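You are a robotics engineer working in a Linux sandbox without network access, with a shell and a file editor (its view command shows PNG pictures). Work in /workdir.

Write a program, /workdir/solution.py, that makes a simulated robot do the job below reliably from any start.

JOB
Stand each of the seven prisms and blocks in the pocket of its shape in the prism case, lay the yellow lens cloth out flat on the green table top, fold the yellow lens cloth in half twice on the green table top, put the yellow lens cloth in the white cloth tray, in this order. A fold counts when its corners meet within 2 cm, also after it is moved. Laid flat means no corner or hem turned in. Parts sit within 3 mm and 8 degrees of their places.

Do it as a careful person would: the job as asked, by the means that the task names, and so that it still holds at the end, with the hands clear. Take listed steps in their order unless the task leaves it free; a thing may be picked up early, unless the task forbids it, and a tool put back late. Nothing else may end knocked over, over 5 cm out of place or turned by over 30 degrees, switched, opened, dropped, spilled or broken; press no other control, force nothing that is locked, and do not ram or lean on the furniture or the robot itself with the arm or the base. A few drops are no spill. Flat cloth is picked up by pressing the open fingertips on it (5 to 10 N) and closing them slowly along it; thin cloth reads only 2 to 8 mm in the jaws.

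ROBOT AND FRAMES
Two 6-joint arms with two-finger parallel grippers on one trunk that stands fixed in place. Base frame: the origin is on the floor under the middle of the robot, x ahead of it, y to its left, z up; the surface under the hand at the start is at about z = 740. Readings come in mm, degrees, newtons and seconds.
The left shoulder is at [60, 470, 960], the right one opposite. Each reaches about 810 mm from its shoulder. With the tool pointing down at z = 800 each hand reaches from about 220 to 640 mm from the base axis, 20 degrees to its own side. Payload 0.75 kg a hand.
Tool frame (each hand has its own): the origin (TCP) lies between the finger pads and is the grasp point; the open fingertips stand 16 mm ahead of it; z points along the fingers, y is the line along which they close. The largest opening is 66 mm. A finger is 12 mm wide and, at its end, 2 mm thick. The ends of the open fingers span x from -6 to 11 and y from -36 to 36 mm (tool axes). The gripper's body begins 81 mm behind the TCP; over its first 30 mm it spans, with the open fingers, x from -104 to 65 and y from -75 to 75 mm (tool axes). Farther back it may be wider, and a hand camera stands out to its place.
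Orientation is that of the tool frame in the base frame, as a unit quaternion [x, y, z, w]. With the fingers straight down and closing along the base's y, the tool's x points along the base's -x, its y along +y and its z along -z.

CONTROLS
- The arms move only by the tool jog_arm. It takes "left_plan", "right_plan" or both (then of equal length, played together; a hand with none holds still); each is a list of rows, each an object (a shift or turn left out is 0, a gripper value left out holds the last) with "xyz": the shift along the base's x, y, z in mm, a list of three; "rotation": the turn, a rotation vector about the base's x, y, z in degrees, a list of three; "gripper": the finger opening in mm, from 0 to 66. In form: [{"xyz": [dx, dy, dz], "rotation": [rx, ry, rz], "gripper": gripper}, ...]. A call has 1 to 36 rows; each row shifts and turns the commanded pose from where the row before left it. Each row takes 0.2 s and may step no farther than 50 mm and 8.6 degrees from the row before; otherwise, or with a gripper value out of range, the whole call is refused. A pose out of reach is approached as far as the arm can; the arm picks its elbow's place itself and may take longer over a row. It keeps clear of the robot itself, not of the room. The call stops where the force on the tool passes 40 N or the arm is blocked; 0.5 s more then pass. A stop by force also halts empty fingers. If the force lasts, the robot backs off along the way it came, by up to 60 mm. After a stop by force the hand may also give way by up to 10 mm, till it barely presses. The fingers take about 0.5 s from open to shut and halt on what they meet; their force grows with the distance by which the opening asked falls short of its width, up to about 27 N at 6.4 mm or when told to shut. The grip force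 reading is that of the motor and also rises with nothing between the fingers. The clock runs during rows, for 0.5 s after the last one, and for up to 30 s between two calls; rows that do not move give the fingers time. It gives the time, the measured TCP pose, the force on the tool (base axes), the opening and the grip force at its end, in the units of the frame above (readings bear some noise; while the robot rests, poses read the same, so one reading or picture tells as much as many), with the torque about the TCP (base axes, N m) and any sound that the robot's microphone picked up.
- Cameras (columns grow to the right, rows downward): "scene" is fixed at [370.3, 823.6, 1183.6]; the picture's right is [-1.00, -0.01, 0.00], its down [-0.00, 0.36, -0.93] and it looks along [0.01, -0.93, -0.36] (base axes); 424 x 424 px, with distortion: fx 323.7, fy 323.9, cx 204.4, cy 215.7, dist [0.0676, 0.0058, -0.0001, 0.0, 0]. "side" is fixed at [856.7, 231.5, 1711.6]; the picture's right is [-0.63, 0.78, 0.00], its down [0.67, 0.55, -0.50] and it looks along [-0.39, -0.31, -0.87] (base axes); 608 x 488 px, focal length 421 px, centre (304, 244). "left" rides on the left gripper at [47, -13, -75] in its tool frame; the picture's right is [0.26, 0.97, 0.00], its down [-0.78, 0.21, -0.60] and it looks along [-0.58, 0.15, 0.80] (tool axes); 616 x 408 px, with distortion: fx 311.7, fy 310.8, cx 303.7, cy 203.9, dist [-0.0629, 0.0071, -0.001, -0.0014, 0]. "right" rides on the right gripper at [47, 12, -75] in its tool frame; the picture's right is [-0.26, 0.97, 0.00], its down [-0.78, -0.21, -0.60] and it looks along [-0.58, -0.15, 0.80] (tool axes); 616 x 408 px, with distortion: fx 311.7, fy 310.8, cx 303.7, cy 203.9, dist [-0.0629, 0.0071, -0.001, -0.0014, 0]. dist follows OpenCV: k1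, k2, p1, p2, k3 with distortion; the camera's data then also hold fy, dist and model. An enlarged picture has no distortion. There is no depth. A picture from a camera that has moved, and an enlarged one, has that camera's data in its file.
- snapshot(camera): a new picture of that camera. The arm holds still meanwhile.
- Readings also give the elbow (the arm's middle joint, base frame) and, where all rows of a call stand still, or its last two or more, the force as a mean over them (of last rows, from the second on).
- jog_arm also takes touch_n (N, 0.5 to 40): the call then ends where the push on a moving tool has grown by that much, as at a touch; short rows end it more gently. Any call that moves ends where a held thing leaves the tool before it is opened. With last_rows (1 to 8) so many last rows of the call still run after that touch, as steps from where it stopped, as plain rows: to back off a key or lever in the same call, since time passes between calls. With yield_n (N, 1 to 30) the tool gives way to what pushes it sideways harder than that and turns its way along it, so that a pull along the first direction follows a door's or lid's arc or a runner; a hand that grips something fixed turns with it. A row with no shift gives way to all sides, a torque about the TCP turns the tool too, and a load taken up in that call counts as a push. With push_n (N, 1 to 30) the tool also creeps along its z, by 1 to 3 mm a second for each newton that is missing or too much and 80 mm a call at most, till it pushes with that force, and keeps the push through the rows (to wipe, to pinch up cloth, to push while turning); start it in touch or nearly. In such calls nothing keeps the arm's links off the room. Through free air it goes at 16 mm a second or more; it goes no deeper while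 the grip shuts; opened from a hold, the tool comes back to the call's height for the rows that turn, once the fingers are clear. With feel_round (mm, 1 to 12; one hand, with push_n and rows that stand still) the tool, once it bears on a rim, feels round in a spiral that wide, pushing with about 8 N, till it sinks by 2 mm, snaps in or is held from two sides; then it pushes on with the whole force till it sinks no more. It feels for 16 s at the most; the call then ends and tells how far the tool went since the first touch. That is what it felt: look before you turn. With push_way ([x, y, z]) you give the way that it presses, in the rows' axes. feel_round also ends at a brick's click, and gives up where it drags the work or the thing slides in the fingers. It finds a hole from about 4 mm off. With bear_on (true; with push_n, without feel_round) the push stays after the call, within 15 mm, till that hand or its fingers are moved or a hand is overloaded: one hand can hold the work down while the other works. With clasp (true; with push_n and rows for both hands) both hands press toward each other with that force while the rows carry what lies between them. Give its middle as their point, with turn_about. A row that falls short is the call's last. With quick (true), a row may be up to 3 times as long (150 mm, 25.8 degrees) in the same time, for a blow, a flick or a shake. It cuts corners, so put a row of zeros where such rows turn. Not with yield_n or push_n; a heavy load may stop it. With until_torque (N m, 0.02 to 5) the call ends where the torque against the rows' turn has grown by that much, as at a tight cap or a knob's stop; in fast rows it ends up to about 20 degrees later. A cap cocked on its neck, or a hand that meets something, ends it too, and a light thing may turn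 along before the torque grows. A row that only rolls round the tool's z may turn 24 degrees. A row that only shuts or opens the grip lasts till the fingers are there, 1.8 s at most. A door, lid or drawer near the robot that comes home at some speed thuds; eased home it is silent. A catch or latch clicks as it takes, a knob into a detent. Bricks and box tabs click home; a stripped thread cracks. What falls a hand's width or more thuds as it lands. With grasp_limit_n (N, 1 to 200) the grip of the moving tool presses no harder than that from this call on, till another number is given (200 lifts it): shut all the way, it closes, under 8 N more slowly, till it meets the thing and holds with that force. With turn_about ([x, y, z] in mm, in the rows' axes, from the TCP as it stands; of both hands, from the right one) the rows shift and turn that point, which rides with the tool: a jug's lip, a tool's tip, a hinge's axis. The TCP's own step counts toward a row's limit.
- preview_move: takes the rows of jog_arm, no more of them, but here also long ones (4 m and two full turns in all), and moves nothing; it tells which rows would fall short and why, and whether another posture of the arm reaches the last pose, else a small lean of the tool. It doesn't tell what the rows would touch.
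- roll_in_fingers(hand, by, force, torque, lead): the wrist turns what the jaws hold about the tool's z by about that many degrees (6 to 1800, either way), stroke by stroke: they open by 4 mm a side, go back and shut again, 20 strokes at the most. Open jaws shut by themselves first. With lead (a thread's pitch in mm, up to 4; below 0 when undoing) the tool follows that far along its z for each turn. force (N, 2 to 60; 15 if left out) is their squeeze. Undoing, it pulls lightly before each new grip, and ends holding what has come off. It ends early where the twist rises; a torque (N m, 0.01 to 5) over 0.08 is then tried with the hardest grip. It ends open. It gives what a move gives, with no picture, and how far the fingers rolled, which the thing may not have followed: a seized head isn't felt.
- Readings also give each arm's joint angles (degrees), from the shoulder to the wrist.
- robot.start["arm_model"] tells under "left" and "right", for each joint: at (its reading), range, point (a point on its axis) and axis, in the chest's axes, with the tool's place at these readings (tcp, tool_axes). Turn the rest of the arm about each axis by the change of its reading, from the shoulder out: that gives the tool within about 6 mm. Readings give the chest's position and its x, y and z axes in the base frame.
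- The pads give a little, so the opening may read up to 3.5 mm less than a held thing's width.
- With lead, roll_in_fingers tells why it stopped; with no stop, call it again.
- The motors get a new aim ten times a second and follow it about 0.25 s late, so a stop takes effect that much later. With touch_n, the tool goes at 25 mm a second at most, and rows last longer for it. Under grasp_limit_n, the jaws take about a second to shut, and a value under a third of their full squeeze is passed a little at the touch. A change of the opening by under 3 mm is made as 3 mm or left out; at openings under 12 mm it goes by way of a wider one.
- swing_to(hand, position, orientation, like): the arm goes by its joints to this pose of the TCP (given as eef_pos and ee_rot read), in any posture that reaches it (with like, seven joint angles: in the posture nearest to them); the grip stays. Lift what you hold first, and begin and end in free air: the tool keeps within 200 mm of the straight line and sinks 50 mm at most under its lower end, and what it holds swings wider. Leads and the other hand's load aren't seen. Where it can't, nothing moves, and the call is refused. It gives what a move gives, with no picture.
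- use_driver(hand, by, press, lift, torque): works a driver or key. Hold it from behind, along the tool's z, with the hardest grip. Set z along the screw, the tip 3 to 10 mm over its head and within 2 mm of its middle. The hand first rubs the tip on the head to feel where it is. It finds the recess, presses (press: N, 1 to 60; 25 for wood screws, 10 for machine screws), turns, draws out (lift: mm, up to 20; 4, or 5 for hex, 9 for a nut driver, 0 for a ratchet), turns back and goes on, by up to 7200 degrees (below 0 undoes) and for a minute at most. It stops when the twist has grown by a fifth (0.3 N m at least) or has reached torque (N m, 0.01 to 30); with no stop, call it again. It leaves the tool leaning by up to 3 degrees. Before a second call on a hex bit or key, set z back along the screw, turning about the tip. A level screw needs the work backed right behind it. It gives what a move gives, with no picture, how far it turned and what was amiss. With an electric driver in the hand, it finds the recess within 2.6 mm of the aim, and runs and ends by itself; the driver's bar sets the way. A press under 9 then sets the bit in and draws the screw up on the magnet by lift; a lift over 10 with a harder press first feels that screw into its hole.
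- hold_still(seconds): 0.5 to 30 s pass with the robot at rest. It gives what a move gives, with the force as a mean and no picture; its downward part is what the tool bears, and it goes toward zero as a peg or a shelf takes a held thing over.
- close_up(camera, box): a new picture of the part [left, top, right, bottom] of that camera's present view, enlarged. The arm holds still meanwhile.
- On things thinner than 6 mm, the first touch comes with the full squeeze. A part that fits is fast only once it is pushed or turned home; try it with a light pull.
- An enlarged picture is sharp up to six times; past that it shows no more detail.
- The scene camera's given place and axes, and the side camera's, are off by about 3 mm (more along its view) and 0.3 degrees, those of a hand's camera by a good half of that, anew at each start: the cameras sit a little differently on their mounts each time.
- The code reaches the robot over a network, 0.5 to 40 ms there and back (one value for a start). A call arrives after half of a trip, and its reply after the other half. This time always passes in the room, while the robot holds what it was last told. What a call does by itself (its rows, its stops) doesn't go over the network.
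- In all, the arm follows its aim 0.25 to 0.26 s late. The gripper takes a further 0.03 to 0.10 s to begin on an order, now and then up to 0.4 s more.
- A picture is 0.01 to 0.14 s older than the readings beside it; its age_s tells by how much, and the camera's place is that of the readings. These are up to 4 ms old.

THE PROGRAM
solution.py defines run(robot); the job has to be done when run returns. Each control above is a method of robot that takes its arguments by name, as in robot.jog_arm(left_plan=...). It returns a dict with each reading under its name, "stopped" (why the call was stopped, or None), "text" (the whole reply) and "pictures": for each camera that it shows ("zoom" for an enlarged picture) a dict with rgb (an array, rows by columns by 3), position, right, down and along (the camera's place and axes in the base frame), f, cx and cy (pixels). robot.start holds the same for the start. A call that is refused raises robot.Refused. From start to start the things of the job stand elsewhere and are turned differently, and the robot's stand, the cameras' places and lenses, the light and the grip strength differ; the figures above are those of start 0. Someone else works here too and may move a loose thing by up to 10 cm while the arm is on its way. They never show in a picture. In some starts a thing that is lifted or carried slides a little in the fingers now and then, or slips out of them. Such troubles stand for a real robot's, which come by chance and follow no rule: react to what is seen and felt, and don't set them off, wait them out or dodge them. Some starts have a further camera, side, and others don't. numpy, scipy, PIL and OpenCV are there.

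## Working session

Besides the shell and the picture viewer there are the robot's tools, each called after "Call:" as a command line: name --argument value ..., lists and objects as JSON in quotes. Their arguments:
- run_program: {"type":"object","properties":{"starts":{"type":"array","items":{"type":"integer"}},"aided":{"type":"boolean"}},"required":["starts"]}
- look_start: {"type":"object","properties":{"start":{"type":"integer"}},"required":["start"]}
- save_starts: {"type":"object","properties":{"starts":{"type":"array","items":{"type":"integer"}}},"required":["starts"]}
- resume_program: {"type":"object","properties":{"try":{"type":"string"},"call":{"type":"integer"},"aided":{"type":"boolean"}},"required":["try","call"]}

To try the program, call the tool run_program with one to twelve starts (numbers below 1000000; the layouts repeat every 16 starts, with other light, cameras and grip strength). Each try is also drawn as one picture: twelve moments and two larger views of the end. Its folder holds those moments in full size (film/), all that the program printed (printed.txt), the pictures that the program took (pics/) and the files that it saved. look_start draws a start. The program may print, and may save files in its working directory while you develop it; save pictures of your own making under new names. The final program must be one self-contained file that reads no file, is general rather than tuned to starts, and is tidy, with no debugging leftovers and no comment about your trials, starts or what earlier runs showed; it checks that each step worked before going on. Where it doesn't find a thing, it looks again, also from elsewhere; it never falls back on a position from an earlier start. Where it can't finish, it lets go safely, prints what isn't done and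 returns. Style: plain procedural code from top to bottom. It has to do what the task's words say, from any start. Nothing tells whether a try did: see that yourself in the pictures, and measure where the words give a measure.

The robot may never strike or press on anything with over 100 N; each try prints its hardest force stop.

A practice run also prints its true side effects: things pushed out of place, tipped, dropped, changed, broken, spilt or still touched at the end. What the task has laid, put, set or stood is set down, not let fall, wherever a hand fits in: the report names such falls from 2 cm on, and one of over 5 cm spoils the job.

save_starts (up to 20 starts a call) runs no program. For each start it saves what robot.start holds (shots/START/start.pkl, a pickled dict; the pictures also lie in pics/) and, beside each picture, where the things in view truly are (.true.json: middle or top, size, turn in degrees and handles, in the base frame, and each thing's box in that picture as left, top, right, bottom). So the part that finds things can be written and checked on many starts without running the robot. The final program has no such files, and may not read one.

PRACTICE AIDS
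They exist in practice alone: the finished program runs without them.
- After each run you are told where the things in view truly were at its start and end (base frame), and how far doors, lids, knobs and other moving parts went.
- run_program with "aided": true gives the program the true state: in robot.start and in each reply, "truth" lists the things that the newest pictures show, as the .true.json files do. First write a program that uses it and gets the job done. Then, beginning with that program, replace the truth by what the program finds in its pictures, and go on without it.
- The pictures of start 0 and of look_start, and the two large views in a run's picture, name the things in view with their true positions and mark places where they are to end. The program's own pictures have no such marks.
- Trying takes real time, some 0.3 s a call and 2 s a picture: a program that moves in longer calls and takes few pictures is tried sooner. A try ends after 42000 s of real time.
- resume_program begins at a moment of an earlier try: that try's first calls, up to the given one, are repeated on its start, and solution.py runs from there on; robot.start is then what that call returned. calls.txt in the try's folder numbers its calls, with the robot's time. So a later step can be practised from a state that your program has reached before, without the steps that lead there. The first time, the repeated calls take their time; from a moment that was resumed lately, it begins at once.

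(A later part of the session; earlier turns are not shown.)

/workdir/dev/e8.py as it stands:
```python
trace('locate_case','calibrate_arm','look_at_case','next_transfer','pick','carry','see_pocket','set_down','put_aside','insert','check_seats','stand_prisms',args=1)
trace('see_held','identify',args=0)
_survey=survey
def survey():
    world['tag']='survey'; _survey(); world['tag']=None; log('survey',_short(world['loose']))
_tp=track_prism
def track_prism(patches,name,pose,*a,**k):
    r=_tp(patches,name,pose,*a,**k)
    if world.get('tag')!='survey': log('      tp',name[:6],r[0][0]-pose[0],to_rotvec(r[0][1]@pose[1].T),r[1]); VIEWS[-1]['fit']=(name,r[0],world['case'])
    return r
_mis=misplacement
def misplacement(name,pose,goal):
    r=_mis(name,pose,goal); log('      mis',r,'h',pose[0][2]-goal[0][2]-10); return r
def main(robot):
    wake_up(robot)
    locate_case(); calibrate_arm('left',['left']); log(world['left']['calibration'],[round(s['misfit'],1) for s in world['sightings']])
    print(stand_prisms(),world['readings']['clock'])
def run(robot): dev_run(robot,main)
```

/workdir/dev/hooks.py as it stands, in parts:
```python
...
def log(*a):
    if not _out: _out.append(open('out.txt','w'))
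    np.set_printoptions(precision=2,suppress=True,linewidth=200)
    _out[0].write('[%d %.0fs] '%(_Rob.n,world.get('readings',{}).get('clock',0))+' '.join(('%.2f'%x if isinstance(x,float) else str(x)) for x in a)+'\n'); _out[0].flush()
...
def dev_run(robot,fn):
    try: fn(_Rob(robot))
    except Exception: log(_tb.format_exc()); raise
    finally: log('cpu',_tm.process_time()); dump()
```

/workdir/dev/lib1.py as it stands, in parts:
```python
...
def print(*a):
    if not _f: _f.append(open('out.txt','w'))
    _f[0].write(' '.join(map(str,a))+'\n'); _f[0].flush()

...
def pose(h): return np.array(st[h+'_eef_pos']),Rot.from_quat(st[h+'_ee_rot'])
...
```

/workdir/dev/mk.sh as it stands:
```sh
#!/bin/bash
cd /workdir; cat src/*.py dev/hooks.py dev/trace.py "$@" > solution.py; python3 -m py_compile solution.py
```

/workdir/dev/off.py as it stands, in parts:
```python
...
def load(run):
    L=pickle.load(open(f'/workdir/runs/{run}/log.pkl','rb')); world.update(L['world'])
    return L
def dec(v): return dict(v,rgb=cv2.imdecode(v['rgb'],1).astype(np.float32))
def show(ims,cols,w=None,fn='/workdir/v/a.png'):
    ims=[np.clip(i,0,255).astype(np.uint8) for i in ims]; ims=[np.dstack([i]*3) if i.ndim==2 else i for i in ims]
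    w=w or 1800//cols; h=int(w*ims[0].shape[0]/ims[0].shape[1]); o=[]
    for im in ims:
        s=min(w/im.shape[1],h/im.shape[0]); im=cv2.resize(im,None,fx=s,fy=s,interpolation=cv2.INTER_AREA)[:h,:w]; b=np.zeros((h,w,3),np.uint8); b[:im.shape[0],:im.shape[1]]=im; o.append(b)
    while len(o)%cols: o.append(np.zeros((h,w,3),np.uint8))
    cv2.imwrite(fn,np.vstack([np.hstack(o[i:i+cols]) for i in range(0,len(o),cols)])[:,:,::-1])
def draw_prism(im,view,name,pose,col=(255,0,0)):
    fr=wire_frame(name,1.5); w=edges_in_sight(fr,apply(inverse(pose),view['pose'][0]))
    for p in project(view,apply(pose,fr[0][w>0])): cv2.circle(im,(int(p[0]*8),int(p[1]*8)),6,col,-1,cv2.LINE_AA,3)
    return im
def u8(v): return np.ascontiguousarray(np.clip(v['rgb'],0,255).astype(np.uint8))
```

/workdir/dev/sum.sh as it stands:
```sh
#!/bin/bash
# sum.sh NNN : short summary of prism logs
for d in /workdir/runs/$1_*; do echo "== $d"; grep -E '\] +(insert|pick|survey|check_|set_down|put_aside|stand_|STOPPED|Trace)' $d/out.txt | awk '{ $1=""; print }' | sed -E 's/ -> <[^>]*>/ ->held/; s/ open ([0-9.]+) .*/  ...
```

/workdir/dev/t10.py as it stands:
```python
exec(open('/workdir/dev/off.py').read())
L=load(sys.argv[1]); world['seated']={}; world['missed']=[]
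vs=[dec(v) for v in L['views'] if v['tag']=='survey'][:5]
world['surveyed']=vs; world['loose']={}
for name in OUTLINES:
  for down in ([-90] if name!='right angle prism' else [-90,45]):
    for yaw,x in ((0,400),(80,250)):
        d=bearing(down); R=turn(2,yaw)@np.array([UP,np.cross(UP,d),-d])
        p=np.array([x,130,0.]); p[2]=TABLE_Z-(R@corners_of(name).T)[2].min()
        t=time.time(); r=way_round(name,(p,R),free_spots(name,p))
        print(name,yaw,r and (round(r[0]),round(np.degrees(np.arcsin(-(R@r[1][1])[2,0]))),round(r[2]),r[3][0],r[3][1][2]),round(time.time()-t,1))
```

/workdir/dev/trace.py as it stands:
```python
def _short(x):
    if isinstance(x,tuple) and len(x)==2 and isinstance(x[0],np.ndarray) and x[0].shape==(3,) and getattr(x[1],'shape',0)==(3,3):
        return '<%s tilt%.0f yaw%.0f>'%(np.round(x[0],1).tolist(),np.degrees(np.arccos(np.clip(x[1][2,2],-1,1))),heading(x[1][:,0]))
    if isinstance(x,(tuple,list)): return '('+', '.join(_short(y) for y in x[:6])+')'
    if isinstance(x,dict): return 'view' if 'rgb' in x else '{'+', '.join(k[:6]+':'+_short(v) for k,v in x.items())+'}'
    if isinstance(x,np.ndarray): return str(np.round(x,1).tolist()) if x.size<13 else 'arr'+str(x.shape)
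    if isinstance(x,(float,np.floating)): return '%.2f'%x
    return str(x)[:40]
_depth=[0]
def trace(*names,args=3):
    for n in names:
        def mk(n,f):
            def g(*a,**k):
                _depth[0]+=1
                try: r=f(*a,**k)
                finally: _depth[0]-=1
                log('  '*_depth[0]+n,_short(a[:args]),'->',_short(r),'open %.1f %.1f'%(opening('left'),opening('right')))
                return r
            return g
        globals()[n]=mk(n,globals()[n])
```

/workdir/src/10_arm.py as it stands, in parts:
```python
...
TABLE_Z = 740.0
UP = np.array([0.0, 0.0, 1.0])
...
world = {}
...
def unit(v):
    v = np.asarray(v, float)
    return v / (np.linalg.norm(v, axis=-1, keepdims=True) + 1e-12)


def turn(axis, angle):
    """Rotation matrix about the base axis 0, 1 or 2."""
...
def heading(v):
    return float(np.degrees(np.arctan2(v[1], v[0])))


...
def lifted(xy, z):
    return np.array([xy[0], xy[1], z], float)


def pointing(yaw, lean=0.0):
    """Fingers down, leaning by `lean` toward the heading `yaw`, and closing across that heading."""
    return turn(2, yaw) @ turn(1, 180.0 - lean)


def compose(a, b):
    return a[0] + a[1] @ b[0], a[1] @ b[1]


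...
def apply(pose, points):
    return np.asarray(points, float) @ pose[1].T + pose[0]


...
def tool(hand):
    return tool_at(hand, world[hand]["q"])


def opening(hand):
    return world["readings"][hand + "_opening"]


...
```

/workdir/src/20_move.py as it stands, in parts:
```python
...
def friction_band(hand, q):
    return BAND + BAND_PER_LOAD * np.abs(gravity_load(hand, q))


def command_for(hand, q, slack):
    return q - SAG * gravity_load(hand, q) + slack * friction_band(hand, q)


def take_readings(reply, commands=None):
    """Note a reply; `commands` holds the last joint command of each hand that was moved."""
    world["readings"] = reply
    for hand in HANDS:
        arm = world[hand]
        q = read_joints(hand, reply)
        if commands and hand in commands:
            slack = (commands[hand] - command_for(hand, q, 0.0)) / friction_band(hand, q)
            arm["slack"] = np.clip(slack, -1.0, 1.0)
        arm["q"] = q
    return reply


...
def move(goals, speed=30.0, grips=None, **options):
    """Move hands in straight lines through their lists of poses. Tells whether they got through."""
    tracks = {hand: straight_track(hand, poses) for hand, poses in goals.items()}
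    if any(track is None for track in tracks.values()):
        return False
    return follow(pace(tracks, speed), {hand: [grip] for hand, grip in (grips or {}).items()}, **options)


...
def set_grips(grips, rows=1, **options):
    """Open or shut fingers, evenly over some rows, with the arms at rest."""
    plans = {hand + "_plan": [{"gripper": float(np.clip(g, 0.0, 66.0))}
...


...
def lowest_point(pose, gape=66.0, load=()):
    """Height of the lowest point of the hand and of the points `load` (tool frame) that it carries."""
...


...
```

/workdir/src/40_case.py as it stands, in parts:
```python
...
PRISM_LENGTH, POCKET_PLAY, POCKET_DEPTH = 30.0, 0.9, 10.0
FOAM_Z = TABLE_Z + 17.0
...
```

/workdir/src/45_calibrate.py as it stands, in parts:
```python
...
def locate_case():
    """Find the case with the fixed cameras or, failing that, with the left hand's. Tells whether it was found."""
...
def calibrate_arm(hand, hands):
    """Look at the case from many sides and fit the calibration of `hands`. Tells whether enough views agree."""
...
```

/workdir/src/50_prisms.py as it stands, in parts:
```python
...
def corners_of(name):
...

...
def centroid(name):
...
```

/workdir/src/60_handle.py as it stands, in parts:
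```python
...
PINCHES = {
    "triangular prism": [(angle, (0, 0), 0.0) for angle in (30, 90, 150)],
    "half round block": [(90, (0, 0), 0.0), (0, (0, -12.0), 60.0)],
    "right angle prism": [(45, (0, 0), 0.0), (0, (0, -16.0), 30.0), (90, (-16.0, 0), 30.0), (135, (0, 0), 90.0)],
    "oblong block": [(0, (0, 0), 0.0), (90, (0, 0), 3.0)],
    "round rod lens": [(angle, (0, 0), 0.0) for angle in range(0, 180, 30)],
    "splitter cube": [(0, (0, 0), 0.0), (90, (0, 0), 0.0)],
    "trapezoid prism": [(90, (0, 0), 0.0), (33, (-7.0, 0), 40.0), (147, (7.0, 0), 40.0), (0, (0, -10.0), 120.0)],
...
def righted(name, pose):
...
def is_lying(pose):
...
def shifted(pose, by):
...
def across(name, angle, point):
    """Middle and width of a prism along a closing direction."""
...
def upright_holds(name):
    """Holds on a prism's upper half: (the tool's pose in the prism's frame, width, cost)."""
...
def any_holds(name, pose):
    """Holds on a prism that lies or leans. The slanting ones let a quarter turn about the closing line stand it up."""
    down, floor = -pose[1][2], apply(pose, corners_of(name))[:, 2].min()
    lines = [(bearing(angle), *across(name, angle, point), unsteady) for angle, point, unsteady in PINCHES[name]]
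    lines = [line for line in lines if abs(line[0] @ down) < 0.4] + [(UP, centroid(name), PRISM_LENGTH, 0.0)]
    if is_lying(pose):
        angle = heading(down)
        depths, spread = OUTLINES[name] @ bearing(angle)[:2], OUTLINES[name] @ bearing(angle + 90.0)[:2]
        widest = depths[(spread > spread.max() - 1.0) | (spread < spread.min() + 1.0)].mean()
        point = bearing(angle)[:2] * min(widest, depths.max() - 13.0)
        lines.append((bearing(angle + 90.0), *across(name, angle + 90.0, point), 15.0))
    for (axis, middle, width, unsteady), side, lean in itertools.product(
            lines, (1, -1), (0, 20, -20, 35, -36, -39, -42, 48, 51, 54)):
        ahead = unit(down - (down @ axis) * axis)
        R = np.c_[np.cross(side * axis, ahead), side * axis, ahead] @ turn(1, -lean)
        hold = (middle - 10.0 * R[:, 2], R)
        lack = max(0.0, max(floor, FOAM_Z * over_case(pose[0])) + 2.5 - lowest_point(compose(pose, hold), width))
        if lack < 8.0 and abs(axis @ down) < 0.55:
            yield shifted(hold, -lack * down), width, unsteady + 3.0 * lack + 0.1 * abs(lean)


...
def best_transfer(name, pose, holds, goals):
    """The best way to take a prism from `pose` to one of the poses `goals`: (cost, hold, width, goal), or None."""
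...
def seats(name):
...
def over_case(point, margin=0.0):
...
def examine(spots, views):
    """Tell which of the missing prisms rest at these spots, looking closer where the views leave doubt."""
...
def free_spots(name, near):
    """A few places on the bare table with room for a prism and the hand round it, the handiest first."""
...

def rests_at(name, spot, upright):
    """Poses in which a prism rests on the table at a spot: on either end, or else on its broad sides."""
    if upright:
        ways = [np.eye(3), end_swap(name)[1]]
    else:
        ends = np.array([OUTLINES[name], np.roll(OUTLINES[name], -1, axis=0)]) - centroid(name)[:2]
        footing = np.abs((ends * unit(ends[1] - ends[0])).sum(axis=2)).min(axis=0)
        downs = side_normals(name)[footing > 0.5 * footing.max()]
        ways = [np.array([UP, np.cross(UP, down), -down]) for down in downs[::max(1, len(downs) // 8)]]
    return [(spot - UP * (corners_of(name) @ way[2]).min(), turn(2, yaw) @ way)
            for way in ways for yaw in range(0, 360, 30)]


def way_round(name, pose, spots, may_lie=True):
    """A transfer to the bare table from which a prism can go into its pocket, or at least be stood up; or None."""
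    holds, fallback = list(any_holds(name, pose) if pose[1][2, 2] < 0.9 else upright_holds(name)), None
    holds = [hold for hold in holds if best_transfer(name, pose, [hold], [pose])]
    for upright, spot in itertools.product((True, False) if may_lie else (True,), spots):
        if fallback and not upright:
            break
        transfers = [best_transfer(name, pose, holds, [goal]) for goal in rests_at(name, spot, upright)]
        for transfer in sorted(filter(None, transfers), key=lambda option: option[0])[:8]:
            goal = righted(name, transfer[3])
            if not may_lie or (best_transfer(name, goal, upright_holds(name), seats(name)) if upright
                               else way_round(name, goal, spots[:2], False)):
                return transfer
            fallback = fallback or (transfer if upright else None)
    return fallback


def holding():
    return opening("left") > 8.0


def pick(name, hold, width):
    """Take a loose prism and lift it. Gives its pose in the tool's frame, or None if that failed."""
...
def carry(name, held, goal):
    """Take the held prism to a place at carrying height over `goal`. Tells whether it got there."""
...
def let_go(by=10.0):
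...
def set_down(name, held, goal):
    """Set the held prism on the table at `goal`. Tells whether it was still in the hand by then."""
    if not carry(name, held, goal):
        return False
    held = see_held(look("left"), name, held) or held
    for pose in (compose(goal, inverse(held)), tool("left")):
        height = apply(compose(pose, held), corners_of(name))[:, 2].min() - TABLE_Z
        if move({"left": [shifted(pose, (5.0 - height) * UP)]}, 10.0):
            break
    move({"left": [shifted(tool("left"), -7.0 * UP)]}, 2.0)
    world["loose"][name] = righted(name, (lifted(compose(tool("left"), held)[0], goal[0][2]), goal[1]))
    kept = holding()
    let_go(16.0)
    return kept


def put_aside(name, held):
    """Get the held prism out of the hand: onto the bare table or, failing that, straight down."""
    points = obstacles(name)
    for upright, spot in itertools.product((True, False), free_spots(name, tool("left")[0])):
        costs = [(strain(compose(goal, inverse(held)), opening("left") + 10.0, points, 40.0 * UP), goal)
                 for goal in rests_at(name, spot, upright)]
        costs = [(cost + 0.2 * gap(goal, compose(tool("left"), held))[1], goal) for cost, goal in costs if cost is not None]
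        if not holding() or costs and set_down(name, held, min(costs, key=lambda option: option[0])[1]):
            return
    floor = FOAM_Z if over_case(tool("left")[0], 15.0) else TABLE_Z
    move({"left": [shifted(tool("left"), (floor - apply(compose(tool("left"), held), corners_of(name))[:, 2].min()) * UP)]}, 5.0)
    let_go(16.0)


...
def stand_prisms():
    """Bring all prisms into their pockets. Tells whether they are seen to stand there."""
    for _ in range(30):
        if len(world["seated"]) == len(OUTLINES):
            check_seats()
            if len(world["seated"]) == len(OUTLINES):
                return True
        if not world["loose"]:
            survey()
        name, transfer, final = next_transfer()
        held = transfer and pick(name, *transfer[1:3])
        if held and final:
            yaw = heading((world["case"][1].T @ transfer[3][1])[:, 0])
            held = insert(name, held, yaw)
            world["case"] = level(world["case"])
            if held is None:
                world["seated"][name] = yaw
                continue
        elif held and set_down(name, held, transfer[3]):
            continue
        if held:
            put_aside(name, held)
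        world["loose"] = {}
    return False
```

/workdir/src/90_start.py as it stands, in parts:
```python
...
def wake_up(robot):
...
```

```bash
cd /workdir && awk -F'[][ ]' '$2>=195' runs/017_start14/out.txt | grep -v -e identify -e look_at -e survey | cut -c1-175 | head -50; python3 - <<'E'
exec(open('/workdir/dev/off.py').read())
L=load('017_start14')
vs=[v for v in L['views'] if v.get('fit') and v['fit'][0].startswith('tri')][:6]
show([draw_prism(u8(dec(v)),dec(v),*v['fit'][:2]) for v in vs],3,560)
E
```

```text
[195 240s]       tp oblong [-0.02 -0.03 -0.02] [-0.33  0.44  0.14] 0.90
[195 240s]     see_held () -> <[-0.4, -0.3, 16.6] tilt179 yaw-90> open 20.8 66.0
[197 243s]   insert (oblong block) -> None open 31.0 66.0
[197 243s]   next_transfer () -> (triangular prism, (37.49, <[8.0, -4.5, -6.2] tilt51 yaw-30>, 39.99, <[420.0, 100.0, 755.0] tilt180 yaw180>), False) open 31.0 66.0
[199 247s]       tp triang [-1.04  0.78 -0.15] [ 0.07  0.93 -0.02] 0.78
[209 255s] STOPPED jog_arm stopped in row 5 (left hand): the held thing left the tool; the commanded pose is now the measured one
[209 257s]   pick (triangular prism) -> None open 0.0 66.0
[225 285s]   next_transfer () -> (triangular prism, (39.44, <[7.0, -3.9, -7.4] tilt42 yaw150>, 39.99, <[345.0, 55.0, 755.0] tilt180 yaw-0>), False) open 66.0 66.0
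[227 290s]       tp triang [-0.62  1.06 -0.09] [ 1.36 -0.25 -1.18] 0.80
[235 298s] STOPPED jog_arm stopped in row 5 (left hand): the held thing left the tool; the commanded pose is now the measured one
[235 299s]   pick (triangular prism) -> None open 0.0 66.0
[251 324s]   next_transfer () -> (triangular prism, (97.07, <[8.0, -4.6, -6.3] tilt51 yaw-30>, 39.99, <[350.0, 55.0, 755.0] tilt180 yaw-0>), False) open 65.7 66.0
[253 330s]       tp triang [-0.81  1.14 -0.16] [ 0.04  0.66 -0.49] 0.86
[262 338s] STOPPED jog_arm stopped in row 5 (left hand): the held thing left the tool; the commanded pose is now the measured one
[262 340s]   pick (triangular prism) -> None open 0.0 66.0
[278 368s]   next_transfer () -> (triangular prism, (96.89, <[-8.0, -4.5, -6.3] tilt51 yaw-150>, 39.99, <[355.0, 55.0, 755.0] tilt180 yaw-120>), False) open 65.7 66.0
[280 373s]       tp triang [-0.3   1.11 -0.12] [ 0.14  1.06 -0.4 ] 0.86
[285 378s] STOPPED jog_arm stopped in row 1 (left hand): the force on the tool passed its limit at 40 N (the readings are from after the stop); the commanded pose is now the m
[286 379s] STOPPED jog_arm stopped in row 4 (left hand): the held thing left the tool; the commanded pose is now the measured one
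[286 380s]   pick (triangular prism) -> None open 0.0 66.0
[302 408s]   next_transfer () -> (triangular prism, (38.90, <[-7.0, -4.0, 7.5] tilt138 yaw30>, 39.99, <[365.0, 55.0, 755.0] tilt0 yaw180>), False) open 65.7 66.0
[304 412s]       tp triang [-1.52 -0.87  0.02] [-0.66  0.51  0.41] 0.93
[311 418s] STOPPED jog_arm stopped in row 3 (left hand): the force on the tool passed its limit at 40 N (the readings are from after the stop); the commanded pose is now the m
[313 421s] STOPPED jog_arm stopped in row 5 (left hand): the held thing left the tool; the commanded pose is now the measured one
[313 423s]   pick (triangular prism) -> None open 0.0 66.0
[329 448s]   next_transfer () -> (triangular prism, (36.65, <[7.9, -4.6, 6.4] tilt129 yaw-30>, 39.99, <[370.0, 55.0, 755.0] tilt0 yaw-120>), False) open 65.7 66.0
[331 453s]       tp triang [-0.46  0.79 -0.08] [-0.4   0.46 -0.14] 0.89
[340 461s] STOPPED jog_arm stopped in row 5 (left hand): the held thing left the tool; the commanded pose is now the measured one
[340 463s]   pick (triangular prism) -> None open 0.0 66.0
[356 490s]   next_transfer () -> (triangular prism, (96.75, <[8.0, -4.5, -6.3] tilt51 yaw-30>, 39.99, <[370.0, 55.0, 755.0] tilt180 yaw-0>), False) open 65.7 66.0
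[358 496s]       tp triang [-0.53  0.88 -0.14] [-0.13  0.49 -0.4 ] 0.84
[364 502s] STOPPED jog_arm stopped in row 5 (left hand): the held thing left the tool; the commanded pose is now the measured one
[364 504s]   pick (triangular prism) -> None open 0.0 66.0
[380 531s]   next_transfer () -> (triangular prism, (98.72, <[-7.0, -4.0, 7.5] tilt138 yaw30>, 39.99, <[375.0, 55.0, 755.0] tilt0 yaw180>), False) open 66.0 66.0
[382 536s]       tp triang [-1.22 -0.74 -0.1 ] [-0.71  0.26 -0.13] 0.91
[391 543s] STOPPED jog_arm stopped in row 1 (left hand): the force on the tool passed its limit at 40 N (the readings are from after the stop); the commanded pose is now the m
[392 544s] STOPPED jog_arm stopped in row 4 (left hand): the held thing left the tool; the commanded pose is now the measured one
[392 546s]   pick (triangular prism) -> None open 0.0 66.0
[408 571s]   next_transfer () -> (triangular prism, (99.09, <[-6.7, -3.8, 7.8] tilt141 yaw30>, 39.99, <[380.0, 60.0, 755.0] tilt0 yaw180>), False) open 66.0 66.0
[410 576s]       tp triang [-1.2   0.41 -0.22] [-1.07  0.27 -0.1 ] 0.71
[419 584s] STOPPED jog_arm stopped in row 5 (left hand): the held thing left the tool; the commanded pose is now the measured one
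[419 586s]   pick (triangular prism) -> None open 0.0 66.0
[435 612s]   next_transfer () -> (triangular prism, (96.63, <[8.0, -4.5, -6.3] tilt51 yaw-30>, 39.99, <[385.0, 60.0, 755.0] tilt180 yaw180>), False) open 66.0 66.0
[437 617s]       tp triang [-0.48  1.02 -0.12] [ 0.02  0.41 -0.43] 0.88
[445 624s] STOPPED jog_arm stopped in row 5 (left hand): the held thing left the tool; the commanded pose is now the measured one
[445 626s]   pick (triangular prism) -> None open 0.0 66.0
[463 656s]   next_transfer () -> (triangular prism, (96.50, <[-7.9, -4.5, 6.4] tilt130 yaw-150>, 39.99, <[385.0, 60.0, 755.0] tilt0 yaw0>), False) open 66.0 66.0
[465 662s]       tp triang [-0.67  0.34 -0.15] [-0.7   1.06 -0.59] 0.77
[471 668s] STOPPED jog_arm stopped in row 5 (left hand): the held thing left the tool; the commanded pose is now the measured one
[471 669s]   pick (triangular prism) -> None open 0.0 66.0
```

View /workdir/v/a.png

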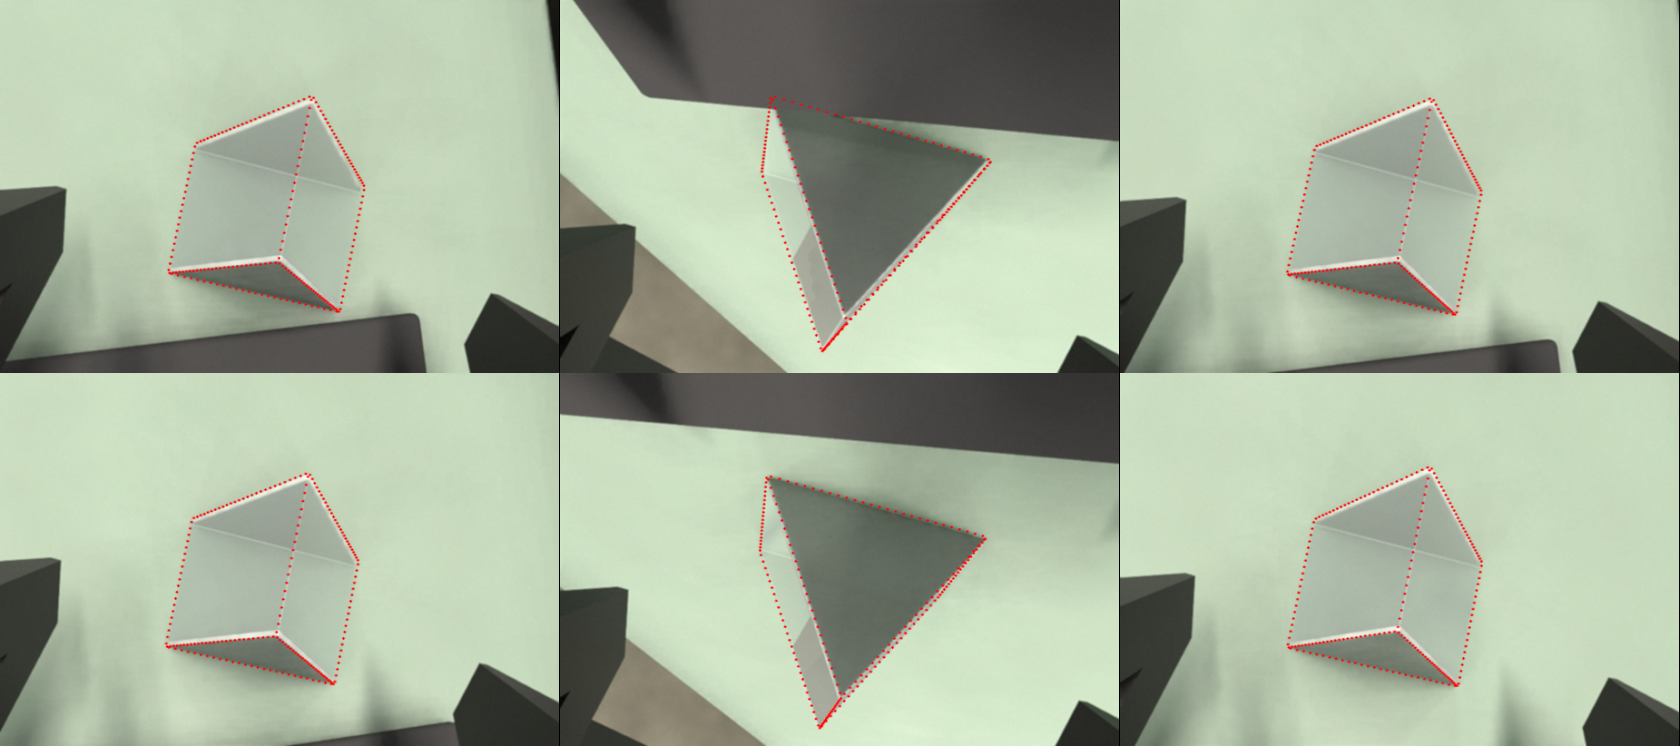

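```bash
cd /workdir && python3 - <<'E'
def cut(s,a,b,new):
    i=s.index(a); j=s.index(b,i); return s[:i]+new+s[j:]
s=open('src/60_handle.py').read()
s=cut(s,'    if is_lying(pose):\n        angle = heading(down)','    for (axis, middle','')
s=s.replace('for angle in range(0, 180, 30)],\n    "splitter','for angle in range(0, 180, 15)],\n    "splitter')
s=s.replace('''lines = [line for line in lines if abs(line[0] @ down) < 0.4] + [(UP, centroid(name), PRISM_LENGTH, 0.0)]''',
'''lines = [line for line in lines if abs(line[0] @ down) < 0.3] + [(UP, centroid(name), PRISM_LENGTH, 0.0)]''')
s=s.replace('''        lack = max(0.0, max(floor, FOAM_Z * over_case(pose[0])) + 2.5 - lowest_point(compose(pose, hold), width))
        if lack < 8.0 and abs(axis @ down) < 0.55:''','''        lack = max(0.0, floor + 2.5 - lowest_point(compose(pose, hold), width))
        if lack < 5.0 and abs(axis @ down) < 0.55:''')
s=s.replace('''    down, floor = -pose[1][2], apply(pose, corners_of(name))[:, 2].min()
''','''    down = -pose[1][2]
    floor = max(apply(pose, corners_of(name))[:, 2].min(), FOAM_Z if over_case(pose[0]) else TABLE_Z)
''')
s=s.replace('''    return [(spot - UP * (corners_of(name) @ way[2]).min(), turn(2, yaw) @ way)
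            for way in ways for yaw in range(0, 360, 30)]
''','''    return on_table(name, spot, ways)
''')
s=s.replace('''def rests_at(''','''def on_table(name, spot, ways):
    """Poses of a prism that touches the table at a spot, oriented in these ways and turned all round."""
    return [(spot - UP * (corners_of(name) @ way[2]).min(), turn(2, yaw) @ way)
            for way in ways for yaw in range(0, 360, 30)]


def rests_at(''')
s=cut(s,'def way_round','def holding','''def tipping_transfer(name, pose, holds, spot):
    """A transfer that takes a prism by its ends and leans it so far that it settles on one of them; or None."""
    transfers = []
    for hold, width, cost in holds:
        footing = ((corners_of(name) - centroid(name)) @ hold[1][:, 2]).max()
        if abs(hold[1][2, 1]) > 0.9 and footing > 17.0:
            goals = on_table(name, spot, [pointing(0.0) @ turn(0, side * 50.0) @ hold[1].T for side in (1, -1)])
            transfers.append(best_transfer(name, pose, [(hold, width, cost - 3.0 * footing)], goals))
    return min(filter(None, transfers), key=lambda option: option[0], default=None)


def way_round(name, pose, spots, may_lie=True):
    """A transfer to the bare table from which a prism can go into its pocket, or at least be stood up; or None."""
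    holds = any_holds(name, pose) if pose[1][2, 2] < 0.9 else upright_holds(name)
    holds, fallback = [hold for hold in holds if best_transfer(name, pose, [hold], [pose])], None
    for upright in (True, False):
        for spot in spots:
            transfers = [best_transfer(name, pose, holds, [goal]) for goal in rests_at(name, spot, upright)]
            for transfer in sorted(filter(None, transfers), key=lambda option: option[0])[:8]:
                goal = righted(name, transfer[3])
                if not may_lie or (best_transfer(name, goal, upright_holds(name), seats(name)) if upright
                                   else way_round(name, goal, spots[:2], False)):
                    return transfer
                fallback = fallback or (transfer if upright else None)
        for spot in spots:
            fallback = fallback or tipping_transfer(name, pose, holds, spot)
        if fallback or not may_lie:
            return fallback
    return None


''')
s=s.replace('''    return opening("left") > 8.0
''','''    return opening("left") > 8.0 and world["readings"]["left_gripper_force"] > 4.0
''')
s=cut(s,'    world["loose"][name] = righted(name, (lifted(compose(tool','def put_aside','''    if 0.5 < abs(goal[1][2, 2]) < 0.9:
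        set_grips({"left": 58.0}, 6)
        move({"left": [shifted(tool("left"), -35.0 * unit(lifted(tool("left")[1][:, 2], 0.0)))]}, 5.0)
    let_go(16.0)
    examine([lifted(apply(goal, centroid(name)), TABLE_Z + 15.0)], [])
    return True


''')
s=s.replace('"""Set the held prism on the table at `goal`. Tells whether it was still in the hand by then."""','"""Set the held prism on the table at `goal` and see how it rests. Tells whether it got there."""')
s=s.replace('''        elif held and set_down(name, held, transfer[3]):
            continue
        if held:
            put_aside''','''        elif held and set_down(name, held, transfer[3]) and name in world["loose"]:
            continue
        if held and holding():
            put_aside''')
open('src/60_handle.py','w').write(s)
s=open('src/20_move.py').read()
s=s.replace('''            slack = (commands[hand] - command_for(hand, q, 0.0)) / friction_band(hand, q)
''','''            command = q if reply["stopped"] else commands[hand]
            slack = (command - command_for(hand, q, 0.0)) / friction_band(hand, q)
''')
open('src/20_move.py','w').write(s)
E
python3 dev/t10.py 012_start1; sed -i "s/'check_seats',/'check_seats','let_go',/" dev/e8.py; dev/mk.sh dev/e8.py
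```

```text
triangular prism 0 (-48, -39, 30, array([360.  , 160.  , 765.35]), array([0.4 , 0.5 , 0.77])) 1.5
triangular prism 80 (-54, -39, 30, array([330.  , 135.  , 765.35]), array([-0.4 ,  0.5 , -0.77])) 1.3
half round block 0 (-62, 51, 30, array([360.  , 160.  , 770.44]), array([ 0.5 ,  0.4 , -0.77])) 1.5
half round block 80 (-68, 51, 30, array([330.  , 135.  , 770.44]), array([-0.5 ,  0.4 ,  0.77])) 1.3
right angle prism 0 (-50, -20, 30, array([360.  , 160.  , 766.32]), array([-0.22,  0.6 , -0.77])) 1.3
right angle prism 80 (-62, 51, 30, array([330.  , 135.  , 767.76]), array([-0.5 ,  0.4 ,  0.77])) 1.3
right angle prism 0 (-47, 51, 30, array([360.  , 160.  , 764.21]), array([-0.64,  0.07, -0.77])) 1.5
right angle prism 80 (-53, 51, 30, array([330.  , 135.  , 764.21]), array([ 0.07, -0.64,  0.77])) 1.1
oblong block 0 (19, 48, 22, array([360., 160., 755.]), array([-0.,  0., -1.])) 0.7
oblong block 80 (-68, -20, 30, array([330. , 135. , 767.8]), array([-0.22,  0.6 , -0.77])) 1.9
round rod lens 0 (19, 48, 26, array([360., 160., 755.]), array([-0.,  0., -1.])) 1.7
round rod lens 80 (22, 46, 26, array([330., 135., 755.]), array([0., 0., 1.])) 1.1
splitter cube 0 (19, 48, 25, array([360., 160., 755.]), array([-0.,  0., -1.])) 0.7
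splitter cube 80 (-42, -36, 30, array([330.  , 135.  , 762.71]), array([-0.38,  0.52, -0.77])) 1.5
trapezoid prism 0 (-50, 51, 30, array([360.  , 160.  , 768.52]), array([ 0.5 ,  0.4 , -0.77])) 1.5
trapezoid prism 80 (-56, 51, 30, array([330.  , 135.  , 768.52]), array([-0.5 ,  0.4 ,  0.77])) 1.2
```

```bash
cd /workdir && sed -n '1,/^def main/p' dev/e8.py | head -n -1 > dev/tr_prism.py && cat dev/tr_prism.py > dev/e12.py && cat >> dev/e12.py <<'E'
def main(robot):
    wake_up(robot); rng=np.random.default_rng(int(abs(robot.start['left_eef_pos'][0])*10))
    locate_case(); calibrate_arm('left',['left']); survey()
    for name in ['triangular prism','half round block','right angle prism','trapezoid prism']:
        if name not in world['loose'] or is_lying(world['loose'][name]): continue
        pose=world['loose'][name]; opts=[]
        for spot in free_spots(name,pose[0])[:3]:
          for (angle,point,un),side in itertools.product(PINCHES[name],(-90,90)):
            middle,width=across(name,angle,point); R=pointing(angle+side,-36); hold=(middle+5*UP-11*R[:,2],R)
            goals=[]
            for yaw in range(0,360,30):
                Rt=pointing(yaw,50); Rp=Rt@R.T; g=(spot.copy(),Rp)
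                g[0][2]+=TABLE_Z+1-min(lowest_point(compose(g,hold),width),apply(g,corners_of(name))[:,2].min()); goals.append(g)
            t=best_transfer(name,pose,[(hold,width,rng.uniform(0,200))],goals)
            if t: opts.append(t)
          if opts: break
        if not opts: log('cannot lay',name); continue
        t=min(opts,key=lambda o:o[0]); held=pick(name,*t[1:3])
        if held is None: survey(); continue
        carry(name,held,t[3]); move({'left':[compose(t[3],t[1])]},6); set_grips({'left':66},6); let_go(0)
        examine([lifted(t[3][0],755)],[]); log('LAID',name,_short(world['loose'].get(name)))
    world['loose']={}
    print(stand_prisms(),world['readings']['clock'])
def run(robot): dev_run(robot,main)
E
dev/mk.sh dev/e12.py
```

```text
(no output)
```

Call:
run_program --starts '[14,1,7,10]'

```text
start 14: the program ran to its end; ended at 2512 s after 1516 calls; force stops 0; side effects: none; picture: runs/018_start14/film.png
truly, at the start (base frame, mm): prism case middle [533.0, 256.0, 749.0], turned -65.0 degrees; triangular prism middle [250.0, 103.0, 749.0], turned 161.0 degrees; half round block middle [281.0, 357.0, 761.0], turned -74.0 degrees; right angle prism middle [346.0, 351.0, 761.0], turned -27.0 degrees; oblong block middle [253.0, 245.0, 761.0], turned -10.0 degrees; round rod lens middle [319.0, 104.0, 755.0], turned -153.0 degrees; splitter cube middle [361.0, 260.0, 758.0], turned -177.0 degrees; trapezoid prism middle [332.0, 203.0, 761.0], turned 172.0 degrees; yellow lens cloth middle [538.0, -396.0, 760.0], its own corners [[531.0, -311.0, 741.0], [566.0, -400.0, 744.0], [564.0, -526.0, 741.0], [509.0, -399.0, 760.0]], 19% lying open; green table top top [585.0, 200.0, 740.0], turned -90.0 degrees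; white cloth tray inside top [339.0, -387.0, 743.0], turned -101.0 degrees; black pad middle [285.0, 250.0, 743.0], turned -90.0 degrees; white cloth tray middle [339.0, -387.0, 752.0], turned -101.0 degrees
truly, at the end (base frame, mm): prism case middle [540.0, 251.0, 749.0], turned -66.0 degrees; triangular prism middle [250.0, 103.0, 749.0], turned 161.0 degrees; half round block middle [489.0, 493.0, 754.0], turned 148.0 degrees; right angle prism middle [388.0, 570.0, 758.0], turned 138.0 degrees; oblong block middle [470.0, 321.0, 762.0], turned 114.0 degrees; round rod lens middle [493.0, 273.0, 762.0], turned -134.0 degrees; splitter cube middle [517.0, 221.0, 762.0], turned 114.0 degrees; trapezoid prism middle [428.0, 62.0, 750.0], turned -55.0 degrees; yellow lens cloth middle [538.0, -396.0, 760.0], its own corners [[531.0, -311.0, 741.0], [566.0, -400.0, 744.0], [564.0, -526.0, 741.0], [509.0, -399.0, 760.0]], 19% lying open; green table top top [585.0, 200.0, 740.0], turned -90.0 degrees; white cloth tray inside top [339.0, -387.0, 743.0], turned -101.0 degrees; blue t-shirt middle [538.0, 772.0, 783.0], its own corners (two of the hem, then the upper outer ends) [[443.0, 764.0, 743.0], [548.0, 791.0, 742.0], [459.0, 642.0, 752.0], [468.0, 832.0, 741.0]], the middle of its top edge [648.0, 740.0, 745.0], 12% lying open; white cloth tray middle [339.0, -387.0, 752.0], turned -101.0 degrees; black pad middle [285.0, 250.0, 743.0], turned -90.0 degrees
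False 2511.8

start 1: the program ran to its end; ended at 2125 s after 1248 calls; force stops 0; side effects: none; picture: runs/018_start1/film.png
truly, at the start (base frame, mm): prism case middle [589.0, 359.0, 749.0], turned -54.0 degrees; triangular prism middle [312.0, 317.0, 761.0], turned -65.0 degrees; half round block middle [307.0, 475.0, 761.0], turned -98.0 degrees; right angle prism middle [387.0, 527.0, 761.0], turned 12.0 degrees; oblong block middle [303.0, 395.0, 761.0], turned -10.0 degrees; round rod lens middle [398.0, 250.0, 755.0], turned 97.0 degrees; splitter cube middle [365.0, 428.0, 761.0], turned -70.0 degrees; trapezoid prism middle [383.0, 337.0, 761.0], turned 130.0 degrees; yellow lens cloth middle [562.0, -253.0, 755.0], its own corners [[566.0, -176.0, 741.0], [595.0, -231.0, 742.0], [619.0, -382.0, 741.0], [512.0, -257.0, 745.0]], 23% lying open; green table top top [635.0, 350.0, 740.0], turned -90.0 degrees; white cloth tray inside top [383.0, -244.0, 743.0], turned -106.0 degrees; white cloth tray middle [383.0, -244.0, 752.0], turned -106.0 degrees; black pad middle [335.0, 400.0, 743.0], turned -90.0 degrees
truly, at the end (base frame, mm): prism case middle [595.0, 357.0, 749.0], turned -54.0 degrees; triangular prism middle [571.0, 442.0, 762.0], turned 6.0 degrees; half round block middle [623.0, 383.0, 762.0], turned -54.0 degrees; right angle prism middle [464.0, 120.0, 758.0], turned -164.0 degrees; oblong block middle [512.0, 411.0, 762.0], turned 126.0 degrees; round rod lens middle [544.0, 369.0, 762.0], turned 110.0 degrees; splitter cube middle [579.0, 323.0, 762.0], turned -144.0 degrees; trapezoid prism middle [618.0, 267.0, 762.0], turned -55.0 degrees; yellow lens cloth middle [562.0, -253.0, 755.0], its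 own corners [[566.0, -176.0, 741.0], [595.0, -231.0, 742.0], [619.0, -382.0, 741.0], [512.0, -257.0, 745.0]], 23% lying open; green table top top [635.0, 350.0, 740.0], turned -90.0 degrees; white cloth tray inside top [383.0, -244.0, 743.0], turned -106.0 degrees; black pad middle [335.0, 400.0, 743.0], turned -90.0 degrees; white cloth tray middle [383.0, -244.0, 752.0], turned -106.0 degrees
False 2125.4

start 7: the program ran to its end; ended at 2536 s after 1637 calls; force stops 0; side effects: none; picture: runs/018_start7/film.png
truly, at the start (base frame, mm): prism case middle [563.0, 272.0, 749.0], turned 98.0 degrees; triangular prism middle [318.0, 314.0, 761.0], turned -59.0 degrees; half round block middle [296.0, 469.0, 761.0], turned -92.0 degrees; right angle prism middle [358.0, 486.0, 761.0], turned -74.0 degrees; oblong block middle [300.0, 374.0, 761.0], turned -44.0 degrees; round rod lens middle [384.0, 281.0, 761.0], turned 101.0 degrees; splitter cube middle [359.0, 429.0, 761.0], turned -64.0 degrees; trapezoid prism middle [365.0, 367.0, 761.0], turned -96.0 degrees; yellow lens cloth middle [584.0, -218.0, 763.0], its own corners [[542.0, -127.0, 741.0], [592.0, -215.0, 740.0], [653.0, -335.0, 741.0], [535.0, -246.0, 741.0]], 20% lying open; green table top top [635.0, 350.0, 740.0], turned -90.0 degrees; white cloth tray inside top [376.0, -202.0, 743.0], turned -100.0 degrees; black pad middle [332.0, 398.0, 743.0], turned -84.0 degrees; white cloth tray middle [376.0, -202.0, 752.0], turned -100.0 degrees
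truly, at the end (base frame, mm): prism case middle [560.0, 285.0, 749.0], turned 99.0 degrees; triangular prism middle [422.0, 87.0, 749.0], turned 176.0 degrees; half round block middle [482.0, 536.0, 754.0], turned 64.0 degrees; right angle prism middle [370.0, 625.0, 758.0], turned 77.0 degrees; oblong block middle [610.0, 197.0, 762.0], turned 99.0 degrees; round rod lens middle [599.0, 251.0, 762.0], turned -122.0 degrees; splitter cube middle [592.0, 307.0, 762.0], turned -81.0 degrees; trapezoid prism middle [325.0, 45.0, 750.0], turned 124.0 degrees; yellow lens cloth middle [584.0, -218.0, 763.0], its own corners [[542.0, -127.0, 741.0], [592.0, -215.0, 740.0], [653.0, -335.0, 741.0], [535.0, -246.0, 741.0]], 20% lying open; green table top top [635.0, 350.0, 740.0], turned -90.0 degrees; white cloth tray inside top [376.0, -202.0, 743.0], turned -100.0 degrees; black pad middle [332.0, 398.0, 743.0], turned -84.0 degrees; white cloth tray middle [376.0, -202.0, 752.0], turned -100.0 degrees
False 2536.2

start 10: the program ran to its end; ended at 2098 s after 1446 calls; force stops 0; side effects: none; picture: runs/018_start10/film.png
truly, at the start (base frame, mm): prism case middle [564.0, 441.0, 749.0], turned -11.0 degrees; triangular prism middle [309.0, 318.0, 761.0], turned -66.0 degrees; half round block middle [307.0, 476.0, 761.0], turned -99.0 degrees; right angle prism middle [371.0, 484.0, 761.0], turned -81.0 degrees; oblong block middle [302.0, 396.0, 761.0], turned -11.0 degrees; round rod lens middle [354.0, 380.0, 761.0], turned -103.0 degrees; splitter cube middle [364.0, 427.0, 761.0], turned -71.0 degrees; trapezoid prism middle [489.0, 299.0, 755.0], turned -176.0 degrees; yellow lens cloth middle [583.0, -275.0, 758.0],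 its own corners [[530.0, -202.0, 741.0], [605.0, -254.0, 740.0], [648.0, -397.0, 741.0], [555.0, -251.0, 778.0]], 20% lying open; green table top top [635.0, 350.0, 740.0], turned -90.0 degrees; white cloth tray inside top [370.0, -211.0, 743.0], turned -83.0 degrees; black pad middle [334.0, 400.0, 743.0], turned -91.0 degrees; white cloth tray middle [370.0, -211.0, 752.0], turned -83.0 degrees
truly, at the end (base frame, mm): prism case middle [565.0, 441.0, 749.0], turned -11.0 degrees; triangular prism middle [387.0, 205.0, 757.0], turned 102.0 degrees; half round block middle [387.0, 599.0, 753.0], turned -88.0 degrees; right angle prism middle [493.0, 292.0, 758.0], turned -20.0 degrees; oblong block middle [466.0, 424.0, 762.0], turned -11.0 degrees; round rod lens middle [520.0, 415.0, 762.0], turned -90.0 degrees; splitter cube middle [576.0, 405.0, 762.0], turned -101.0 degrees; trapezoid prism middle [643.0, 390.0, 762.0], turned -12.0 degrees; yellow lens cloth middle [583.0, -275.0, 758.0], its own corners [[530.0, -202.0, 741.0], [605.0, -254.0, 740.0], [648.0, -397.0, 741.0], [555.0, -251.0, 778.0]], 20% lying open; green table top top [635.0, 350.0, 740.0], turned -90.0 degrees; white cloth tray inside top [370.0, -211.0, 743.0], turned -83.0 degrees; black pad middle [334.0, 400.0, 743.0], turned -91.0 degrees; white cloth tray middle [370.0, -211.0, 752.0], turned -83.0 degrees
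False 2098.1
```

```bash
cd /workdir && dev/sum.sh 018 1500; grep -h -e LAID -e cannot runs/018*/out.txt | cut -c1-100
```

```text
== /workdir/runs/018_start1
 66s] survey {oblong, splitt, triang, half r, trapez, round , right }; 80s] pick (triangular) ->held 33.5; 115s] pick (half round) ->held 26.0; 150s] pick (right angle) ->held 49.7; 185s] pick (trapezoid) ->held 50.8; 190s] STOPPED jog_arm stopped in row 10 (left hand): the held thing left the tool; the commanded pose is now the measured one; 361s] survey {oblong, splitt, trapez, round , right , triang, half r}; splitter OK@391; round rod OK@415; oblong OK@442; 460s] pick (right angle) ->held 29.1; 486s] set_down (right angle) -> True 66.0; 587s] survey {triang, trapez, right , half r}; 603s] pick (right angle) ->held 29.0; 631s] set_down (right angle) -> True 65.7; 709s] survey {triang, trapez, right , half r}; 726s] pick (right angle) ->held 29.0; 750s] set_down (right angle) -> True 66.0; 859s] survey {triang, trapez, right , half r}; 885s] pick (trapezoid) ->held 51.1; 904s] set_down (trapezoid) -> True 66.0; trapezoid OK@939; 956s] pick (half round) ->held 52.6; 974s] set_down (half round) -> True 65.7; half round OK@1002; 1023s] pick (triangular) ->held 29.1; 1048s] set_down (triangular) -> True 66.0; 1133s] survey {triang, right }; 1151s] pick (triangular) ->held 29.0; 1182s] set_down (triangular) -> True 66.0; 1199s] pick (triangular) ->held 29.0; 1228s] set_down (triangular) -> True 66.0; 1245s] pick (triangular) ->held 29.0; 1280s] set_down (triangular) -> True 66.0; 1300s] pick (triangular) ->held 29.0; 1344s] set_down (triangular) -> True 66.0; 1364s] pick (triang

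== /workdir/runs/018_start10
 66s] survey {oblong, splitt, half r, round , triang, right , trapez}; 77s] pick (triangular) ->held 33.3; 116s] pick (half round) ->held 25.6; 168s] pick (right angle) ->held 34.6; 188s] pick (trapezoid) -> None 65.7; 239s] survey {half r, oblong, right , splitt, round , triang, trapez}; 301s] survey {half r, oblong, splitt, right , round , triang, trapez}; trapezoid OK@337; splitter OK@368; round rod OK@421; oblong OK@446; 458s] pick (right angle) ->held 28.9; 460s] set_down (right angle) -> False 28.9; 466s] put_aside (right angle) -> None 45.0; 504s] survey {half r, triang, right }; 517s] pick (right angle) ->held 28.9; 542s] set_down (right angle) -> True 65.8; 554s] pick (right angle) ->held 28.9; 574s] set_down (right angle) -> True 66.0; 624s] survey {half r, right , triang}; 636s] pick (right angle) ->held 28.9; 639s] set_down (right angle) -> False 28.9; 646s] put_aside (right angle) -> None 44.9; 723s] survey {half r, right , triang}; 737s] pick (right angle) ->held 28.9; 739s] set_down (right angle) -> False 28.9; 745s] put_aside (right angle) -> None 44.9; 795s] survey {half r, triang, right }; 809s] pick (right angle) ->held 28.9; 831s] set_down (right angle) -> True 65.8; 845s] pick (right angle) ->held 28.9; 866s] set_down (right angle) -> True 66.0; 918s] survey {half r, triang, right }; 931s] pick (right angle) ->held 28.9; 934s] set_down (right angle) -> False 28.9; 940s] put_aside (right angle) -> None 44.5; 981s] survey {half r, right , triang}; 996s] pic

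== /workdir/runs/018_start14
 60s] survey {oblong, half r, right , round , trapez, splitt, triang}; 74s] pick (half round) ->held 52.5; 109s] pick (right angle) ->held 34.6; 153s] pick (trapezoid) ->held 50.5; 225s] survey {oblong, half r, trapez, splitt, round , triang, right }; splitter OK@262; round rod OK@284; oblong OK@316; 331s] pick (right angle) ->held 29.0; 357s] set_down (right angle) -> True 66.0; 406s] survey {right , half r, trapez, triang}; 420s] pick (right angle) ->held 28.7; 450s] set_down (right angle) -> True 65.7; 507s] survey {trapez, half r, triang, right }; 525s] pick (right angle) ->held 28.7; 551s] set_down (right angle) -> True 65.3; 601s] survey {right , half r, trapez, triang}; 620s] pick (right angle) ->held 28.7; 643s] set_down (right angle) -> True 65.3; 711s] survey {trapez, half r, triang, right }; 726s] pick (right angle) ->held 28.7; 751s] set_down (right angle) -> True 66.0; 799s] survey {right , half r, trapez, triang}; 815s] pick (right angle) ->held 28.7; 838s] set_down (right angle) -> True 66.0; 882s] survey {trapez, half r, right , triang}; 894s] pick (right angle) ->held 29.0; 920s] set_down (right angle) -> True 66.0; 994s] survey {trapez, half r, triang, right }; 1012s] pick (right angle) ->held 29.0; 1039s] set_down (right angle) -> True 66.0; 1091s] survey {trapez, right , half r, triang}; 1106s] pick (right angle) ->held 28.7; 1134s] set_down (right angle) -> True 65.7; 1182s] survey {half r, trapez, right , triang}; 1188s] pick (right angle) -> None 65.7; 

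== /workdir/runs/018_start7
 49s] survey {trapez, oblong, splitt, half r, round , triang, right }; 61s] pick (triangular) ->held 33.3; 103s] pick (half round) ->held 52.4; 146s] pick (right angle) ->held 34.7; 192s] pick (trapezoid) ->held 41.1; 321s] survey {splitt, oblong, trapez, round , triang, half r, right }; oblong OK@356; round rod OK@434; splitter OK@470; 486s] pick (triangular) ->held 28.9; 511s] set_down (triangular) -> True 66.0; 620s] survey {triang, half r, trapez, right }; 640s] pick (triangular) ->held 28.9; 662s] set_down (triangular) -> True 66.0; 778s] survey {trapez, triang, half r, right }; 800s] pick (triangular) ->held 28.9; 821s] set_down (triangular) -> True 66.0; 836s] pick (triangular) ->held 28.9; 856s] set_down (triangular) -> True 66.0; 980s] survey {trapez, triang, half r, right }; 1002s] pick (triangular) ->held 28.9; 1024s] set_down (triangular) -> True 64.9; 1039s] pick (triangular) ->held 28.9; 1060s] set_down (triangular) -> True 66.0; 1073s] pick (triangular) ->held 28.9; 1093s] set_down (triangular) -> True 66.0; 1109s] pick (triangular) ->held 28.9; 1130s] set_down (triangular) -> True 65.6; 1145s] pick (triangular) ->held 28.9; 1166s] set_down (triangular) -> True 65.6; 1277s] survey {trapez, triang, half r, right }; 1301s] pick (triangular) ->held 28.9; 1321s] set_down (triangular) -> True 66.0; 1425s] survey {trapez, triang, half r, right }; 1442s] pick (triangular) ->held 28.9; 1465s] set_down (triangular) -> True 65.3; 1564s] survey {trapez, triang, half r}; 1

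[66 101s] LAID triangular prism <[340.7, 144.2, 750.8] tilt90 yaw-93>
[89 135s] LAID half round block None
[112 173s] LAID right angle prism None
[131 208s] LAID trapezoid prism None
[63 103s] LAID triangular prism <[393.7, 194.4, 751.7] tilt90 yaw94>
[87 148s] LAID half round block <[395.6, 595.4, 752.9] tilt88 yaw-89>
[108 182s] LAID right angle prism None
[63 95s] LAID half round block <[490.7, 498.1, 752.4] tilt90 yaw-32>
[85 134s] LAID right angle prism <[373.7, 453.7, 757.9] tilt90 yaw54>
[106 177s] LAID trapezoid prism <[434.1, 66.6, 749.9] tilt89 yaw-55>
[51 87s] LAID triangular prism <[369.2, 165.0, 751.5] tilt90 yaw-171>
[73 128s] LAID half round block <[485.5, 538.7, 752.9] tilt89 yaw64>
[96 173s] LAID right angle prism <[372.9, 627.1, 757.4] tilt90 yaw77>
[120 215s] LAID trapezoid prism <[329.8, 45.5, 749.2] tilt90 yaw-56>
```

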